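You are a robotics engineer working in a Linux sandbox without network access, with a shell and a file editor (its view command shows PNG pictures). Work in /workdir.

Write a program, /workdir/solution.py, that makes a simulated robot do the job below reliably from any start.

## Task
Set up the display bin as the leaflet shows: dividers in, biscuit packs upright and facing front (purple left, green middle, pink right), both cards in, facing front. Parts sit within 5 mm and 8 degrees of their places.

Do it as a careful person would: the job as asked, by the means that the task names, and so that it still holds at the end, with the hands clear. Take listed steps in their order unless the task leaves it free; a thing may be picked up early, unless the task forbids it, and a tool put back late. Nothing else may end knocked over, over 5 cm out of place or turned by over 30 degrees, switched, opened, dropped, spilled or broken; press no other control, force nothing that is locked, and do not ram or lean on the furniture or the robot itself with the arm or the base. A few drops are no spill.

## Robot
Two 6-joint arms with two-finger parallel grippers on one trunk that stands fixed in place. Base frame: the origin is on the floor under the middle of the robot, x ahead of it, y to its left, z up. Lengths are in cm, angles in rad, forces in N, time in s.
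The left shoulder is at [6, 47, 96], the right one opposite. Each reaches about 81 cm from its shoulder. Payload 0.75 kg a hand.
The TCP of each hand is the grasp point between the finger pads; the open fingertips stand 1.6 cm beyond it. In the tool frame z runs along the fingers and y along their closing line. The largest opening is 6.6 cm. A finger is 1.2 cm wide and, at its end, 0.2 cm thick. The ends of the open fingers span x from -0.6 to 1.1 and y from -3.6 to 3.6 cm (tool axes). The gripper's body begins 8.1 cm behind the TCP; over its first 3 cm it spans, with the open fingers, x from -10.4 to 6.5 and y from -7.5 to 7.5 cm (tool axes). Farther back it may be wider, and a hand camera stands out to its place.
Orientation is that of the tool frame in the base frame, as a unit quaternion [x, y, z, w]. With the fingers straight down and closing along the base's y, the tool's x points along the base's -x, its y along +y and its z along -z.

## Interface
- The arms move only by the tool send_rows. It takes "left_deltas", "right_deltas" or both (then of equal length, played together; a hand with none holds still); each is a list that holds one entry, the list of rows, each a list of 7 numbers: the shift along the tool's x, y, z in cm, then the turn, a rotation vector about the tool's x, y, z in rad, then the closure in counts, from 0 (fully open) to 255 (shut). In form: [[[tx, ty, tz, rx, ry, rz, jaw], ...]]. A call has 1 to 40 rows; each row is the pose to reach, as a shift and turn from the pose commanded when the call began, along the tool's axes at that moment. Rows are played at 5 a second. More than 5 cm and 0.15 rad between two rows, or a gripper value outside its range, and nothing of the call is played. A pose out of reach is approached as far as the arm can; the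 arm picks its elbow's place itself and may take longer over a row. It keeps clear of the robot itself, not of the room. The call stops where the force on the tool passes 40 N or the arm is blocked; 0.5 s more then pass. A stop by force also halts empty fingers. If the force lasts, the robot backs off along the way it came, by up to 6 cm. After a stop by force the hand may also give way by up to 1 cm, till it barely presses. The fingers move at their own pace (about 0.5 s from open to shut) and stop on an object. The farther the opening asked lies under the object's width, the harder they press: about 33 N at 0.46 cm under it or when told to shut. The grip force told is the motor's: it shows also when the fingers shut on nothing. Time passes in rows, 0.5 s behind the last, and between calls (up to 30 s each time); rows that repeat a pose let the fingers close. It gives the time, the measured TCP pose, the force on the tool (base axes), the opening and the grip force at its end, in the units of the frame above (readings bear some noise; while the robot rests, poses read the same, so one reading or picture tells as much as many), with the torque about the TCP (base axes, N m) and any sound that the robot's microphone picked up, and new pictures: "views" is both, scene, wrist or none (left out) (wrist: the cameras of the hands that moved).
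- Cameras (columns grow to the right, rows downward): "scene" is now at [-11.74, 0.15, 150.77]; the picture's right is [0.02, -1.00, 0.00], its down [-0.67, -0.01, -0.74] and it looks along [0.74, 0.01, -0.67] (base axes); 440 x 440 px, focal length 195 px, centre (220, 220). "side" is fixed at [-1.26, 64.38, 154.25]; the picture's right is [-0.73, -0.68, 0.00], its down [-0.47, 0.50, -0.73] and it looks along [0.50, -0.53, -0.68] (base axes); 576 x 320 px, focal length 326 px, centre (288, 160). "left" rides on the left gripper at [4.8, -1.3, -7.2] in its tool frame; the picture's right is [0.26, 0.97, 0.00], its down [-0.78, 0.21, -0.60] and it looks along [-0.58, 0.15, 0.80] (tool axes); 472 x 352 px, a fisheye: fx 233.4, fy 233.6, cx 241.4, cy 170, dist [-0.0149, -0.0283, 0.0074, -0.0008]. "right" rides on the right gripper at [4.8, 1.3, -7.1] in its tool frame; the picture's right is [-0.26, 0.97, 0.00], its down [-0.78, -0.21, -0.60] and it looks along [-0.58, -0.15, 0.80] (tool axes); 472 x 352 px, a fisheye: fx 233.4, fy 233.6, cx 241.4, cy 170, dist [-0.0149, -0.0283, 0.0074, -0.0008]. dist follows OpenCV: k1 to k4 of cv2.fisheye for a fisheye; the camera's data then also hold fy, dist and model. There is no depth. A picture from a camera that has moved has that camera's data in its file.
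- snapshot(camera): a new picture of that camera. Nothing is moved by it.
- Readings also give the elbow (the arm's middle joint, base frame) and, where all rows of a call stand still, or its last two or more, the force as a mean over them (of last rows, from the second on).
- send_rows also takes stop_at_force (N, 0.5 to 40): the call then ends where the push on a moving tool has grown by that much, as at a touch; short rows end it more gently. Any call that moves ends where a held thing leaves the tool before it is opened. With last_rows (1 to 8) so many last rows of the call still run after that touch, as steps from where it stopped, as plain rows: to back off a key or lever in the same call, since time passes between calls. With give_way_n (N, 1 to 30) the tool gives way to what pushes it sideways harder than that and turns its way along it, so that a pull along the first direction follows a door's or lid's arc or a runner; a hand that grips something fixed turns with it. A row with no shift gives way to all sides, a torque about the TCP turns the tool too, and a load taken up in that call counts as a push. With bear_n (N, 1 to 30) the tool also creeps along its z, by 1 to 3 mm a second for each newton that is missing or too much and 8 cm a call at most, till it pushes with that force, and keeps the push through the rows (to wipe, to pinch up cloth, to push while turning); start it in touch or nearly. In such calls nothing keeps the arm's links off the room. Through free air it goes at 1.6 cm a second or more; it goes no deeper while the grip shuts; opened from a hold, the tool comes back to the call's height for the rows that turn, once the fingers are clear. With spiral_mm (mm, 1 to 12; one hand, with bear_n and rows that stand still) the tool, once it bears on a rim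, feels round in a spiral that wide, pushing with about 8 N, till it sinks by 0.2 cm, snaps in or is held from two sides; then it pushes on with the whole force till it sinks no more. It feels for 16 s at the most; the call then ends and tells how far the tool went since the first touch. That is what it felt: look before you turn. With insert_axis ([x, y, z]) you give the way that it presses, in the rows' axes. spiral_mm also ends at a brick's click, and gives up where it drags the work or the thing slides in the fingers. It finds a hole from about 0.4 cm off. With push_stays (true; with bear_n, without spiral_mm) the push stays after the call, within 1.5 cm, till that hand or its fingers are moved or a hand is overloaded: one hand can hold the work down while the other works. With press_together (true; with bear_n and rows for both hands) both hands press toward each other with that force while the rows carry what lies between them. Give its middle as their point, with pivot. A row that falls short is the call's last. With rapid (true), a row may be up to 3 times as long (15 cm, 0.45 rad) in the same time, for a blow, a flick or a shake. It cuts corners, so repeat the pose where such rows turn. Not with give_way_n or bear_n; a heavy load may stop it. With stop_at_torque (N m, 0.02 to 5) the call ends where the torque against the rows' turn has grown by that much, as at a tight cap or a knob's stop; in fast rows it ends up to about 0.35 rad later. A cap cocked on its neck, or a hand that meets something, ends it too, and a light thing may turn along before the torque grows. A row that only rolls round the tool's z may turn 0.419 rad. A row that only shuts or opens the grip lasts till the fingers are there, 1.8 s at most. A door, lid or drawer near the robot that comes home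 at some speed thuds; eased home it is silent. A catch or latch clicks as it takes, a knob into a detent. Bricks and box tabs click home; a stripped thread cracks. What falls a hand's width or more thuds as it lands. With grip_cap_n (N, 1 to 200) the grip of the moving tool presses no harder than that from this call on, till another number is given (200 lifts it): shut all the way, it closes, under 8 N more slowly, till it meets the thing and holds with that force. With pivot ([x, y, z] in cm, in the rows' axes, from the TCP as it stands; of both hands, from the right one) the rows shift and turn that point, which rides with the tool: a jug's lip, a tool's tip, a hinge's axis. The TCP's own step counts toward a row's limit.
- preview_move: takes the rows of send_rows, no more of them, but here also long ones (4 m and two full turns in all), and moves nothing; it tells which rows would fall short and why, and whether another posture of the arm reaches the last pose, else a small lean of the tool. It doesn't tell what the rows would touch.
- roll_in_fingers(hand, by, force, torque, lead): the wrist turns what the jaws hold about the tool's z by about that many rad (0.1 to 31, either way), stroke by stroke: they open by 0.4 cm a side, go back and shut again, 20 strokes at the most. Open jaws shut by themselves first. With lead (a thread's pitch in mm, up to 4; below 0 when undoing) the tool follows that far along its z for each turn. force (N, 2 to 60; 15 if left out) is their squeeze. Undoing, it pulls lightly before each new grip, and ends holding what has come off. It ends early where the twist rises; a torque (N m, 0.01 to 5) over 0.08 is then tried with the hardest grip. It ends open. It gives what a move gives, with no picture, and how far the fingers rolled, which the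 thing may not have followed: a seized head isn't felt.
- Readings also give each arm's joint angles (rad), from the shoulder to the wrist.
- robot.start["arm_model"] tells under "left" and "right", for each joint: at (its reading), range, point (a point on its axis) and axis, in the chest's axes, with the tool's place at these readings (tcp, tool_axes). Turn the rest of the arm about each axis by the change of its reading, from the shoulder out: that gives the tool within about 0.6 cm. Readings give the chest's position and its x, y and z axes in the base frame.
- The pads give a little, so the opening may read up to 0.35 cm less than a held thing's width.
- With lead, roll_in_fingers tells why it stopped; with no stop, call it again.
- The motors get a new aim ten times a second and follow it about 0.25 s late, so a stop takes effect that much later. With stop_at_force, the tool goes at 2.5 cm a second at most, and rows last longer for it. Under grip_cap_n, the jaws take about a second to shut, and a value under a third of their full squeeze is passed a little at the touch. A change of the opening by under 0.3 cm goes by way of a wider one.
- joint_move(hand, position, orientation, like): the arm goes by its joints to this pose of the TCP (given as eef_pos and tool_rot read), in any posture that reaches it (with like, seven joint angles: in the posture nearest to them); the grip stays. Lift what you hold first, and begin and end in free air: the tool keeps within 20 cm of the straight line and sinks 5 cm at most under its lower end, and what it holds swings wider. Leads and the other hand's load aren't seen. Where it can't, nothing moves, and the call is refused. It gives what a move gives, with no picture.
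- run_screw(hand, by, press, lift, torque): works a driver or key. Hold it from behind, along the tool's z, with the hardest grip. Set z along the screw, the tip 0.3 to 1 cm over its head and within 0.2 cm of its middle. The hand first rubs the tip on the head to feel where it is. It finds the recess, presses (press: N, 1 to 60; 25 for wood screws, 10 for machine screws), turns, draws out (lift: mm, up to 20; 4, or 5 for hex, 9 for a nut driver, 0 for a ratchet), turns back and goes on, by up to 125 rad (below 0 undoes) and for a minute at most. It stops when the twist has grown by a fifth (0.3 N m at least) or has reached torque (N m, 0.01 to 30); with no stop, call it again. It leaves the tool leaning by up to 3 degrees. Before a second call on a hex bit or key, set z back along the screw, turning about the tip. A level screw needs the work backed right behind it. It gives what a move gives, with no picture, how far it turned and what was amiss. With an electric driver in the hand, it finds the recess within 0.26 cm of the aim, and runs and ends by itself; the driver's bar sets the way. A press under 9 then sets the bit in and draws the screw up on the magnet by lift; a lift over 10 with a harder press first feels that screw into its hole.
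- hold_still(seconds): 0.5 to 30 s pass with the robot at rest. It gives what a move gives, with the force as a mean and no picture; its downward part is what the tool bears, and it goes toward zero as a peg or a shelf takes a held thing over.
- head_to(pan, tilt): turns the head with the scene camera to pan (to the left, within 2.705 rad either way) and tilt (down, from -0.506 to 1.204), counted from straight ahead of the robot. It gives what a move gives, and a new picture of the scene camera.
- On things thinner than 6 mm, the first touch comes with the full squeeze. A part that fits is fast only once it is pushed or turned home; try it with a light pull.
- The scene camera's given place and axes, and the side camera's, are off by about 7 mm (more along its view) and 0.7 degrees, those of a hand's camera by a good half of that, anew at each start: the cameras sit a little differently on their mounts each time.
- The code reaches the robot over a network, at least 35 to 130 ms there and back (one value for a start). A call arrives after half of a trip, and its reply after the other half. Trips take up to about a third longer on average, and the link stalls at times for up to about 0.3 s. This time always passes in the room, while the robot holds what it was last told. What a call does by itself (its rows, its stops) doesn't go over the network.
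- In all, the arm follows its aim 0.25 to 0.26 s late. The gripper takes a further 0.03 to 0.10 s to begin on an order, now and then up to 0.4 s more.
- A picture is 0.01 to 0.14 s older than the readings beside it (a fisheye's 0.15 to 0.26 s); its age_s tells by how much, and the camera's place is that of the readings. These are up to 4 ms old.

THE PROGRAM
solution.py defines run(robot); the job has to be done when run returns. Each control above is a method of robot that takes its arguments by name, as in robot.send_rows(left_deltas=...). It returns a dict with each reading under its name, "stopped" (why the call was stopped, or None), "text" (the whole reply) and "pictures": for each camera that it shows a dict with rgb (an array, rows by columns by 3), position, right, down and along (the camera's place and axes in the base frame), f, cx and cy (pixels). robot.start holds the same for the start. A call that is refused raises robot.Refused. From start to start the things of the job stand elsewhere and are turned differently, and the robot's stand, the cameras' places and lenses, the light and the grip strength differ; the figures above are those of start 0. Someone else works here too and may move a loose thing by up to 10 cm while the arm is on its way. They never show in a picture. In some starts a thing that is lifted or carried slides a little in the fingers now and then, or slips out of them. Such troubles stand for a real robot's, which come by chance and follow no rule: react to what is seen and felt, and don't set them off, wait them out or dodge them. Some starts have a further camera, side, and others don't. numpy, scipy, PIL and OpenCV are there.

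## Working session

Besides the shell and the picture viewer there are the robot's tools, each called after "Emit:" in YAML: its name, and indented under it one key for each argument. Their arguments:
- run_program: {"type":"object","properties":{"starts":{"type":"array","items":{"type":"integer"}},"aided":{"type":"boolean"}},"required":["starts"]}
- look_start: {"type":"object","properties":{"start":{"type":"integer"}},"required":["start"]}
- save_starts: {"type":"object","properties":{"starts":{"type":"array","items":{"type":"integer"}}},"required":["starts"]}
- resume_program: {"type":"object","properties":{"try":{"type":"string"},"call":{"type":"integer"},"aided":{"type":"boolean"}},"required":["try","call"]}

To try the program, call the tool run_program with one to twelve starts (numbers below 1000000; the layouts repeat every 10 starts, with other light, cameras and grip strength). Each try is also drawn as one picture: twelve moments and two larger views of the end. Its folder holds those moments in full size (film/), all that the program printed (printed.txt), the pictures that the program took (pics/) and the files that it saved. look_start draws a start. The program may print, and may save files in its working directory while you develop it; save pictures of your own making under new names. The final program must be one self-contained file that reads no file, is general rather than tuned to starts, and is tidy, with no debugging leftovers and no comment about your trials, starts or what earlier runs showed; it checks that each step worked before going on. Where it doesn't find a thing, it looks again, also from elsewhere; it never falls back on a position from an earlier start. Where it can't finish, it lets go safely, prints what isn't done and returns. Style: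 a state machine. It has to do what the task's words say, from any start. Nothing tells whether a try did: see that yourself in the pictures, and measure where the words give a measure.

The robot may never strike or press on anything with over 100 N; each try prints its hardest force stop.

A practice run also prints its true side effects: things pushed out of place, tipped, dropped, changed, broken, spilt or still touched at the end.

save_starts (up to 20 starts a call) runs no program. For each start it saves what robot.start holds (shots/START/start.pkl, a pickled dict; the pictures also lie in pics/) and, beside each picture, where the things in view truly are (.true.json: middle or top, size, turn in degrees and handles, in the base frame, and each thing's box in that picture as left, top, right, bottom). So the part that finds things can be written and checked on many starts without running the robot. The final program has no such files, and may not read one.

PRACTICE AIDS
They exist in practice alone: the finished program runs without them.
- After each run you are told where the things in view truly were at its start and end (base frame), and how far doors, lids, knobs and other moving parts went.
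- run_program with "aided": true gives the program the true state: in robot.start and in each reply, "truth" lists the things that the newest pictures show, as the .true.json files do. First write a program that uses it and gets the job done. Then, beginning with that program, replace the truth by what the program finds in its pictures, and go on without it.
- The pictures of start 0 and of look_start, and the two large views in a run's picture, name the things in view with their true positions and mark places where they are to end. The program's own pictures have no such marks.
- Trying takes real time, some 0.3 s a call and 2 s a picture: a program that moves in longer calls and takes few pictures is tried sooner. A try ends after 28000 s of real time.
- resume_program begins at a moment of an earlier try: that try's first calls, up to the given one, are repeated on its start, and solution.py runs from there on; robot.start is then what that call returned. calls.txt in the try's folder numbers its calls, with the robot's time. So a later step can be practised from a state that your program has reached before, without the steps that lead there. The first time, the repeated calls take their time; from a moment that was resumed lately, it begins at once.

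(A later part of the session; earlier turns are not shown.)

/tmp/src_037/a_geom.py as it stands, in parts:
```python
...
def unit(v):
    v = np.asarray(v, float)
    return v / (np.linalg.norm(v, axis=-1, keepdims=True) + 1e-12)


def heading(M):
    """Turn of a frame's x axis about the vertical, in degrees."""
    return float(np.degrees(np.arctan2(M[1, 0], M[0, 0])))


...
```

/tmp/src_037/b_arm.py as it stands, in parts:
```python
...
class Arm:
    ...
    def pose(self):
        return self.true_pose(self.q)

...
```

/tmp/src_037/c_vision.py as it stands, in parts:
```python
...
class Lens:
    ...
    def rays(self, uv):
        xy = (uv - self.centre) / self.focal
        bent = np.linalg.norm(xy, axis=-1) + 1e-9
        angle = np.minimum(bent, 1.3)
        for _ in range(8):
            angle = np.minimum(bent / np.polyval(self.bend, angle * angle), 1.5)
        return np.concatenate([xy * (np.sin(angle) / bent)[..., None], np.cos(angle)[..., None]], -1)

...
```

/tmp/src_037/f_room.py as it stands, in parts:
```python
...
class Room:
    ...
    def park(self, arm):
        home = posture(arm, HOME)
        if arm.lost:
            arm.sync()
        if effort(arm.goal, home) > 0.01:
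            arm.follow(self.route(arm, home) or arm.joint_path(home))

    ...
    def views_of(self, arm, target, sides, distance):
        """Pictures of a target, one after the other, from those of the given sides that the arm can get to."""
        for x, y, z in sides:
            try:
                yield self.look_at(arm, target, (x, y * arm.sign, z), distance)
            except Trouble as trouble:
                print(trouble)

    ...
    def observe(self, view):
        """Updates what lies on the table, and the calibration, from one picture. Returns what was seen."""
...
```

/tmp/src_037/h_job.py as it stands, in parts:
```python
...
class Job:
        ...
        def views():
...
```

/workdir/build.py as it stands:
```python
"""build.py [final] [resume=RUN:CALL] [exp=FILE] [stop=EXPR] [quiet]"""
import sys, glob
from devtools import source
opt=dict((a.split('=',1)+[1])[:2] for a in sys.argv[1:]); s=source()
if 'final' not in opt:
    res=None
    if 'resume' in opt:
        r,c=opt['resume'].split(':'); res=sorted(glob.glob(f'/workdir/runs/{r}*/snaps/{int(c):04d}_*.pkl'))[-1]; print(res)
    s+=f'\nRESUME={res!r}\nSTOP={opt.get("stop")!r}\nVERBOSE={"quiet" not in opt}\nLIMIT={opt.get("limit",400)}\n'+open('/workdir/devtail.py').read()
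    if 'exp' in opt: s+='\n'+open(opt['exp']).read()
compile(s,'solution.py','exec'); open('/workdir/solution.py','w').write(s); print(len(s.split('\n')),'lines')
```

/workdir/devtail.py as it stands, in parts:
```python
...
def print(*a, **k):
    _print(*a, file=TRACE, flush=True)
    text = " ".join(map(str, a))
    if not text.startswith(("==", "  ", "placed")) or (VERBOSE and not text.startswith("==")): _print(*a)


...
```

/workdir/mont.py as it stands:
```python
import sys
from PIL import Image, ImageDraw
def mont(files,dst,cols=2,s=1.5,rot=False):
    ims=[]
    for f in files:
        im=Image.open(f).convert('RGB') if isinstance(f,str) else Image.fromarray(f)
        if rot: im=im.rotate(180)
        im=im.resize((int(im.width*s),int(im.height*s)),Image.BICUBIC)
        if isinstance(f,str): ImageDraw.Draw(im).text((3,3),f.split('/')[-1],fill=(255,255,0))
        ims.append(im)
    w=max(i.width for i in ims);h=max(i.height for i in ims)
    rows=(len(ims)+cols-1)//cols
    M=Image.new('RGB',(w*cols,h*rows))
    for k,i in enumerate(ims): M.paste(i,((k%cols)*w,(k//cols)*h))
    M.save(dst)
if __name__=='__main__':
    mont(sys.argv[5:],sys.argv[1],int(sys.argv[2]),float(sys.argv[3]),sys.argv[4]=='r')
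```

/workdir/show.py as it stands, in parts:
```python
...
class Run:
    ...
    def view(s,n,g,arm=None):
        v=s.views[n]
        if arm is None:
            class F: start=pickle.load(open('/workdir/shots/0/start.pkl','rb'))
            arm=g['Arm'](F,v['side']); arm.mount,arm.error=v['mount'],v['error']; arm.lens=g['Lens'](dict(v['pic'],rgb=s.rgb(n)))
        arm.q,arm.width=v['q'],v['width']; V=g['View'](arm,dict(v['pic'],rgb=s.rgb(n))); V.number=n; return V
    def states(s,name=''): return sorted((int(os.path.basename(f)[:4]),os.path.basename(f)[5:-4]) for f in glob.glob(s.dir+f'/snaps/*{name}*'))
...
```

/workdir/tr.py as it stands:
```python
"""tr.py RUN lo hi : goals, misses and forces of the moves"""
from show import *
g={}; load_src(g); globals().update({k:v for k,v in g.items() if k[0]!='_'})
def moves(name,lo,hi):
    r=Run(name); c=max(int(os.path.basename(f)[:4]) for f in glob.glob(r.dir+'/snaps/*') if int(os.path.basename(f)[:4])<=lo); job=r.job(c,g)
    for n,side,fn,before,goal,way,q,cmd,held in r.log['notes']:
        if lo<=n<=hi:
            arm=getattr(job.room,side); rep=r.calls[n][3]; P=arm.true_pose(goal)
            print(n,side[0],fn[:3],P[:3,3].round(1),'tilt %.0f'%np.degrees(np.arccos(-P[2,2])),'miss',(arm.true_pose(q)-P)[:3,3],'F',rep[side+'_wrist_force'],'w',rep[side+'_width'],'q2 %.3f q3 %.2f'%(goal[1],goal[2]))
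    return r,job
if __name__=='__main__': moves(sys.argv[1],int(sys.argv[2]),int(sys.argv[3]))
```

```bash
cd /workdir; grep -n -A14 "call 482" runs/037_start38/trace.txt | cut -c1-120 | tr '\n' '|'; python tr.py 037_start38 476 490 | cut -c1-150;  python - <<'E'
from tr import *
r=Run('037_start38'); print([(n,v['side'][0]) for n,v in r.views.items() if 480<n<560]); print([s for s in r.states() if 540<s[0]<700])
E
```

```text
152:  [call 482] None ['heard: thud']|153-green pack 5, hand_over: the left hand has lost its hold, the fingers stand at 4.00 cm|154-== 484 recover t=842|155-== 487 choose t=845|156-== 487 search t=845|157-== 547 choose t=964|158-== 547 take_pack t=964|159-== 554 choose t=975|160-== 554 hand_over t=975|161-  grasp 0.97/31 [ 2.9 -1.9  0.6 -0.2 -1.5  0.8] 5.74|162-  grasp 1.00/39 [-0.9 -1.3 -1.4  0.2  1.   0.7] 2.04|163-== 564 choose t=994|164-== 564 insert t=994|165-  grasp 0.96/45 [-1.1 -0.8 -0.1  0.  -0.  -0.1] 2.04|166-  off [-1.84 -0.26 -0.31 -1.85 -0.69  0.04]|477 l fol [56.1 50.2 78.6] tilt 20 miss [-0.01  0.15  0.03] F [-0.6, -0.5, 1.8] w 6.59 q2 0.865 q3 1.18
478 l set [56.1 50.2 78.6] tilt 20 miss [0.   0.04 0.01] F [2.8, 0.4, 0.4] w 6.59 q2 0.865 q3 1.18
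479 l fol [56.1 50.2 76.2] tilt 20 miss [-0.06  0.01  0.15] F [0.2, 0.8, 1.8] w 6.59 q2 0.909 q3 1.18
480 l gri [56.1 50.2 76.2] tilt 20 miss [-0.04 -0.14  0.01] F [0.1, -0.3, 3.3] w 5.74 q2 0.909 q3 1.18
481 l fol [56.1 50.2 82.2] tilt 20 miss [-0.11 -0.07  0.07] F [2.3, -0.7, -2.4] w 5.74 q2 0.805 q3 1.16
482 l fol [26.6  1.9 90.5] tilt 62 miss [-0.11  0.17  0.02] F [-0.6, 0.4, 1.0] w 5.48 q2 0.404 q3 1.97
487 l gri [26.6  1.9 90.5] tilt 62 miss [-0.11  0.41 -0.3 ] F [-0.6, 2.2, 1.2] w 1.15 q2 0.404 q3 1.97
488 l fol [16.9  3.9 91. ] tilt 34 miss [-0.02 -0.02  0.11] F [0.3, -0.3, -2.1] w 6.59 q2 0.327 q3 1.77
[(484, 'l'), (490, 'l'), (494, 'l'), (497, 'l'), (500, 'l'), (503, 'l'), (506, 'l'), (509, 'l'), (512, 'l'), (515, 'l'), (518, 'l'), (524, 'r'), (527, 'r'), (530, 'r'), (533, 'r'), (536, 'r'), (539, 'r'), (542, 'r'), (545, 'r'), (550, 'l'), (557, 'l')]
[(547, 'choose'), (547, 'take_pack'), (554, 'choose'), (554, 'hand_over'), (564, 'choose'), (564, 'insert'), (581, 'choose'), (581, 'take_pack'), (588, 'choose'), (588, 'hand_over'), (600, 'choose'), (600, 'insert'), (629, 'choose'), (629, 'take_pack'), (637, 'choose'), (637, 'hand_over'), (647, 'choose'), (647, 'insert'), (667, 'choose'), (667, 'push_part'), (667, 'shift_pack'), (667, 'take_pack'), (674, 'choose'), (674, 'push_part'), (674, 'recover'), (674, 'shift_pack'), (674, 'take_pack'), (676, 'choose'), (676, 'push_part'), (676, 'recover'), (676, 'shift_pack'), (676, 'take_pack'), (678, 'choose'), (678, 'push_part'), (678, 'recover'), (678, 'shift_pack'), (678, 'take_pack'), (680, 'choose'), (680, 'push_part'), (680, 'recover'), (680, 'shift_pack'), (680, 'take_pack'), (682, 'choose'), (682, 'push_part'), (682, 'recover'), (682, 'shift_pack'), (682, 'take_pack'), (684, 'choose'), (684, 'push_part'), (684, 'recover'),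 (684, 'shift_pack'), (684, 'take_pack'), (686, 'choose'), (686, 'push_part'), (686, 'recover'), (686, 'shift_pack'), (686, 'take_pack'), (688, 'choose'), (688, 'push_part'), (688, 'recover'), (688, 'shift_pack'), (688, 'take_pack'), (690, 'choose'), (690, 'push_part'), (690, 'recover'), (690, 'shift_pack'), (690, 'take_pack'), (692, 'choose'), (692, 'give_up'), (692, 'push_part'), (692, 'recover'), (692, 'shift_pack'), (692, 'take_pack'), (694, 'choose'), (694, 'push_part'), (694, 'recover'), (694, 'shift_pack'), (694, 'take_pack'), (696, 'choose'), (696, 'push_part'), (696, 'recover'), (696, 'shift_pack'), (696, 'take_pack'), (698, 'choose'), (698, 'push_part'), (698, 'recover'), (698, 'shift_pack'), (698, 'take_pack')]
```

```bash
cd /workdir; python show.py 037_start38 a 3 0.9 490 494 512 515 536 539
```

```text
[490, 494, 512, 515, 536, 539]
```

View /workdir/v/a.png

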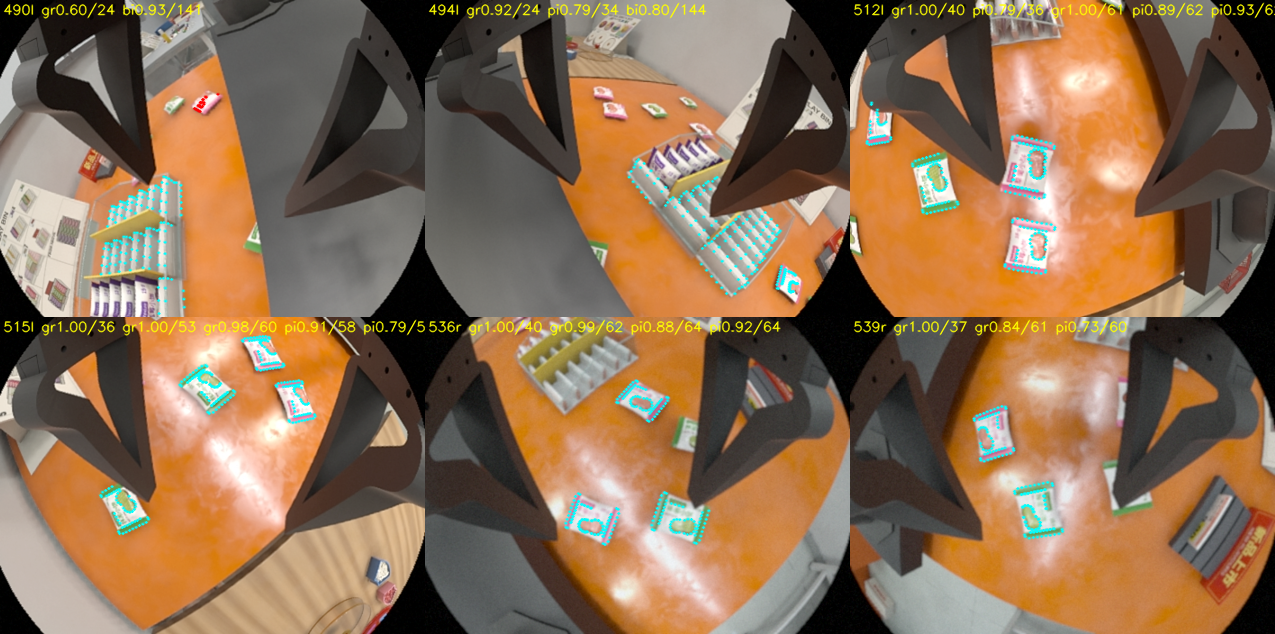

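```bash
cd /workdir; cat > exp_h.py <<'E'
def experiment(job):
    room = job.room
    for arm in room.arms:
        for v in room.views_of(arm, [18, 0.7, 76], ((0.5, 0.6, 0.7), (0.2, 1, 0.35), (0.9, 0.2, 0.9)), 24):
            print(v.number, v.eye, [(t.kind, t.pose[:3, 3], round(heading(t.pose))) for t in room.observe(v)])
        room.park(arm)
E
python build.py resume=037_start38:547 exp=exp_h.py
```

```text
/workdir/runs/037_start38/snaps/0547_take_pack.pkl
2796 lines
```

Emit:
resume_program:
  try: "037_start38"
  call: 547

```text
start 38: the program ran to its end; ended at 1029 s after 26 calls; force stops 0; side effects: none; picture: runs/038_start38/film.png
truly, at the start (base frame, cm): bin divider middle [73.3, -34.9, 77.6], turned -109.0 degrees; bin divider middle [76.1, -35.8, 77.6], turned -109.0 degrees; price ticket middle [70.3, -33.8, 77.0], turned -109.0 degrees; header card middle [79.0, -36.8, 78.2], turned -109.0 degrees; blueberry biscuit pack middle [57.7, -44.2, 75.0], turned -152.0 degrees; blueberry biscuit pack middle [35.5, 17.1, 75.0], turned -83.0 degrees; blueberry biscuit pack middle [62.3, 32.4, 75.0], turned -92.0 degrees; blueberry biscuit pack middle [33.6, -23.4, 75.0], turned -62.0 degrees; blueberry biscuit pack middle [46.0, 20.7, 75.0], turned -70.0 degrees; matcha biscuit pack middle [47.4, -33.0, 75.0], turned -59.0 degrees; matcha biscuit pack middle [54.3, 33.2, 75.0], turned -86.0 degrees; matcha biscuit pack middle [36.6, -40.5, 75.0], turned -59.0 degrees; matcha biscuit pack middle [54.7, 48.6, 75.0], turned -113.0 degrees; matcha biscuit pack middle [76.8, 39.5, 75.0], turned -103.0 degrees; strawberry biscuit pack middle [40.9, 33.3, 75.0], turned -112.0 degrees; strawberry biscuit pack middle [45.3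, -21.6, 75.0], turned -77.0 degrees
truly, at the end (base frame, cm): bin divider middle [41.9, 4.6, 77.5], turned -178.0 degrees; bin divider middle [42.3, -4.0, 77.5], turned -178.0 degrees; price ticket middle [60.3, -33.6, 77.0], turned -109.0 degrees; header card middle [69.3, -36.6, 78.2], turned -109.0 degrees; blueberry biscuit pack middle [44.9, 9.2, 77.3], turned -88.0 degrees; blueberry biscuit pack middle [35.3, 8.3, 77.3], turned -88.0 degrees; blueberry biscuit pack middle [41.7, 8.7, 77.3], turned -88.0 degrees; blueberry biscuit pack middle [48.0, 9.4, 77.3], turned -88.0 degrees; blueberry biscuit pack middle [38.5, 8.6, 77.3], turned -88.0 degrees; matcha biscuit pack middle [47.4, -33.0, 75.0], turned -59.0 degrees; matcha biscuit pack middle [54.3, 33.2, 75.0], turned -86.0 degrees; matcha biscuit pack middle [36.6, -40.5, 75.0], turned -59.0 degrees; matcha biscuit pack middle [18.1, 0.7, 75.0], turned -126.0 degrees; matcha biscuit pack middle [76.8, 39.5, 75.0], turned -103.0 degrees; strawberry biscuit pack middle [40.9, 33.3, 75.0], turned -112.0 degrees; strawberry biscuit pack middle [45.3, -21.6, 75.0], turned -77.0 degrees
550 [29.58 14.45 92.04] []
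554 [22.43 22.9  83.83] []
558 [34.69  4.44 92.79] []
563 [ 29.55 -13.09  91.94] []
567 [ 22.55 -21.62  83.82] []
571 [34.67 -3.14 92.62] []
  table 74.16 offsets [array([ 0.2,  0. , -0.3, -0.8, -0.9, -0.4]), array([ 2. ,  0.6, -0. , -6.4, -1.9, -3.4])]
   bin [42.66  0.09] 2.1
   rack [ 65.17 -35.44] -18.9
   9 packs: gr 77.3 39.2 -104 c2; pi 64.3 21.4 -97 c2; gr 54.8 32.9 -86 c2; pi 43.4 43.7 -112 c2; pi 41.4 33.0 -112 c2; gr 47.9 -33.2 -59 c2; gr 37.2 -40.7 -59 c2; pi 45.8 -21.8 -77 c2; pi 26.8 -32.1 -60 c2
calls 573 pictures 6 robot time 1028.6 real 36 cpu 8
```

```bash
cd /workdir; python show.py 038_start38 a 3 0.95 550 554 558 563 567 571
```

```text
[550, 554, 558, 563, 567, 571]
```

View /workdir/v/a.png

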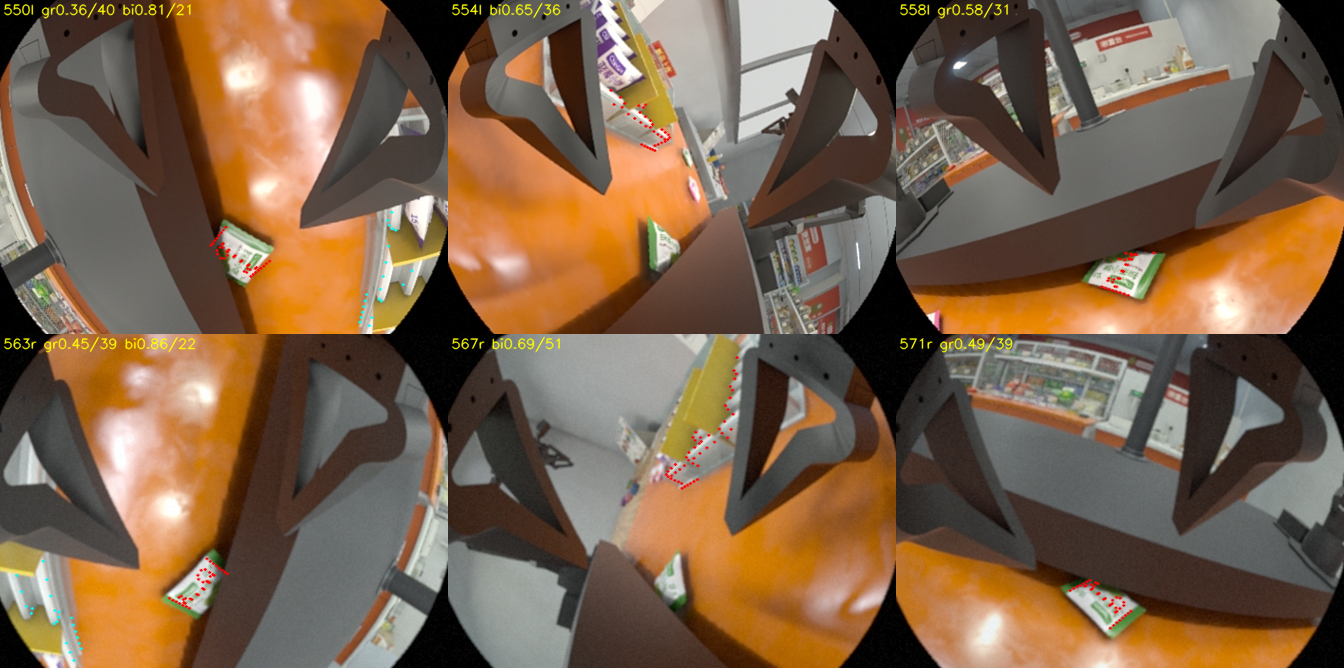

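```bash
cd /workdir; cat > t40.py <<'E'
from tr import *
r=Run('038_start38')
def ray(n,ox,oy,p):
    v=r.view(n,g); v.pose=r.views[n]['pose']; uv=np.array([471-(p[0]-ox)/.95,351-(p[1]-oy)/.95]); return v.eye,v.pose[:3,:3]@v.lens.rays(uv[None])[0]
for name,pts in dict(top=[(558,896,0,(1000,222)),(558,896,0,(1150,178)),(550,0,0,(200,330)),(550,0,0,(165,240)),(571,896,334,(1100,526)),(563,0,334,(235,660)),(554,448,0,(738,207)),(567,448,334,(600,543))],
   low=[(558,896,0,(1000,277)),(558,896,0,(1150,243)),(550,0,0,(243,330)),(571,896,334,(1100,578)),(563,0,334,(210,620)),(554,448,0,(640,292)),(554,448,0,(600,325)),(567,448,334,(720,645))]).items():
    A=[];b=[]
    for p in pts:
        e,d=ray(*p); n=unit(np.array([d[2],-d[0]])); A.append(n); b.append(n@e[[0,2]])
    x=np.linalg.lstsq(np.array(A),np.array(b),rcond=None)[0]; print(name,x,(np.array(A)@x-b).round(2))
E
python t40.py; sed -n '/^def spot_packs/,/^def spot_rectangles/p' src/d_shapes.py; sed -n '/^def paper/,/^def spot_packs/p' src/d_shapes.py
```

```text
top [19.05 84.13] [-1.09 -0.49 -0.08  0.5   0.18  0.35 -0.12  0.79]
low [19.86 79.24] [-0.04  0.29 -0.19 -0.07 -0.14 -0.05  0.    0.2 ]
def spot_packs(view, height):
    """Rough poses of what looks like a pack lying with its middle at this height."""
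    rgb, known, points = plan_view(view, height + 0.6, TABLE_LOW, TABLE_HIGH, 3)
    image = np.sqrt(rgb.min(2))
    x, y = np.meshgrid(*[np.arange(-15, 16) / 3] * 2, indexing="ij")
    angles, scores = np.arange(0, 360, 15), []
    for c, s in zip(np.cos(np.radians(angles)), np.sin(np.radians(angles))):
        along, up = c * x + s * y, c * y - s * x
        window = ((np.abs(along) < 4.0) & (np.abs(up) < 3.6)).astype(np.float32)
        window /= window.sum()
        level = cv2.filter2D(image, -1, window)
        contrast = np.sqrt(np.maximum(cv2.filter2D(image * image, -1, window) - level * level, 0) + 0.3)
        weight = (cv2.filter2D(known.astype(np.float32), -1, window) > 0.85) / contrast
        for side in (1, -1):
            pattern = cv2.GaussianBlur(paper("pink", side, along, side * up), (0, 0), 0.9)
            pattern -= (pattern * window).sum()
            scores.append(weight * cv2.filter2D(image, -1, pattern * window / np.sqrt((pattern ** 2 * window).sum())))
    spots = []
    for index in peaks(np.max(scores, 0), 6, 0.56):
        around = np.reshape([score[index] for score in scores], (-1, 2))
        tops = np.argwhere((around >= np.maximum(np.roll(around, 1, 0), np.roll(around, -1, 0))) & (around > 0.5))
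        spots += [flat(*points[index][:2], height, angles[i]) @ turn("x", 180 * back)
                  for i, back in sorted(tops, key=lambda top: -around[tuple(top)])[:4]]
    return spots


def spot_rectangles(marks, points, half, border, angles, least):
def paper(kind, side, x, y):
    """How white the face or the back of a part is, from 0 to 1."""
    white = np.zeros(np.shape(x), np.float32)
    for left, right, bottom, top, value in PATCHES.get(("pack" if kind in FLAVOURS else kind, side), ()):
        white[(x > left) & (x < right) & (y > bottom) & (y < top)] = value
    for cx, cy, radius in BISCUITS if kind in FLAVOURS and side > 0 else ():
        white[np.hypot(x - cx, y - cy) < radius] = 0.15
    return white


def likeness(view, kind, pose, screens=Solids()):
    """How well, from -1 to 1, the picture shows the print that a part at this pose turns to the camera."""
    side = 1 if carry(inv(pose), view.eye)[2] > 0 else -1
    length, height, thickness = (2.4, 2.1, None) if kind in FLAVOURS else np.subtract(PLATES[kind][0], [0.3, 0.3, 0])
    x, y = grid(np.linspace(-length, length, 33), np.linspace(-height, height, 29)).T
    points = carry(pose, np.c_[x, y, side * (pillow(x, y) if kind in FLAVOURS else 0 * x + thickness)])
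    shows = (sample(view.free, view.pixels(points)) > 0.99) & ~screens.hide(points, view.eye)
    if shows.mean() < 0.4:
        return 0.0
    shading = np.c_[0 * x + 1, x, y, x * x, y * y][shows, :5 if kind in FLAVOURS else 1]
    both = np.c_[paper(kind, side, x, y), sample(view.map("white"), view.pixels(points))][shows]
    drawn, seen = (both - shading @ np.linalg.lstsq(shading, both, rcond=None)[0]).T
    return float(np.mean(drawn * seen) / np.sqrt((drawn.var() + 1e-6) * (seen.var() + 0.002)))


def peaks(score, radius, least):
    """Indices of the local maxima above a least value, best first."""
    top = (score >= cv2.dilate(score, np.ones((2 * radius + 1,) * 2, np.uint8))) & (score > least)
    found = []
    for index in sorted(map(tuple, np.argwhere(top)), key=lambda index: -score[index]):
        if all(np.abs(np.subtract(index, other)).max() > radius for other in found):
            found.append(index)
    return found


def flavour_at(view, pose):
    """The flavour whose colour the end bands of a pack at this pose have, or None."""
    bands = grid([-3.2, 3.2], np.linspace(-2.3, 2.3, 8), [0.1])
    x, y = np.array([[-2.1, -0.9], [-2.0, -1.6], [-1.6, -2.0], [1.0, 1.6], [2.2, 0.9], [0.7, 1.9]]).T
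    white = np.median(sample(view.rgb, view.pixels(carry(pose, np.c_[x, y, np.sign(pose[2, 2]) * pillow(x, y)]))), 0)
    colours = sample(view.rgb, view.pixels(carry(pose, bands))) / white
    chroma = colours - colours.mean(1, keepdims=True)
    for name, colour in FLAVOURS.items():
        tint = unit(np.subtract(colour, np.mean(colour)))
        if np.mean((unit(chroma) @ tint > 0.92) & (chroma @ tint > 0.1)) > 0.35:
            return name
    return None


def spot_packs(view, height):
```

```bash
cd /workdir && wc -l src/* && diff -rq src /tmp/src_037; ls runs | tail -30
```

```text
   149 src/a_geom.py
   254 src/b_arm.py
   255 src/c_vision.py
   364 src/d_shapes.py
   169 src/e_world.py
   442 src/f_room.py
   614 src/g_work.py
   404 src/h_job.py
  2651 total
027_start24
027_start25
027_start26
027_start27
027_start28
027_start29
027_start30
027_start31
028_start21
029_start21
030_start17
031_start17
032_start17
033_start17
034_start17
035_start23
036_start22
037_start32
037_start33
037_start34
037_start35
037_start36
037_start37
037_start38
037_start39
037_start40
037_start41
037_start42
037_start43
038_start38
```

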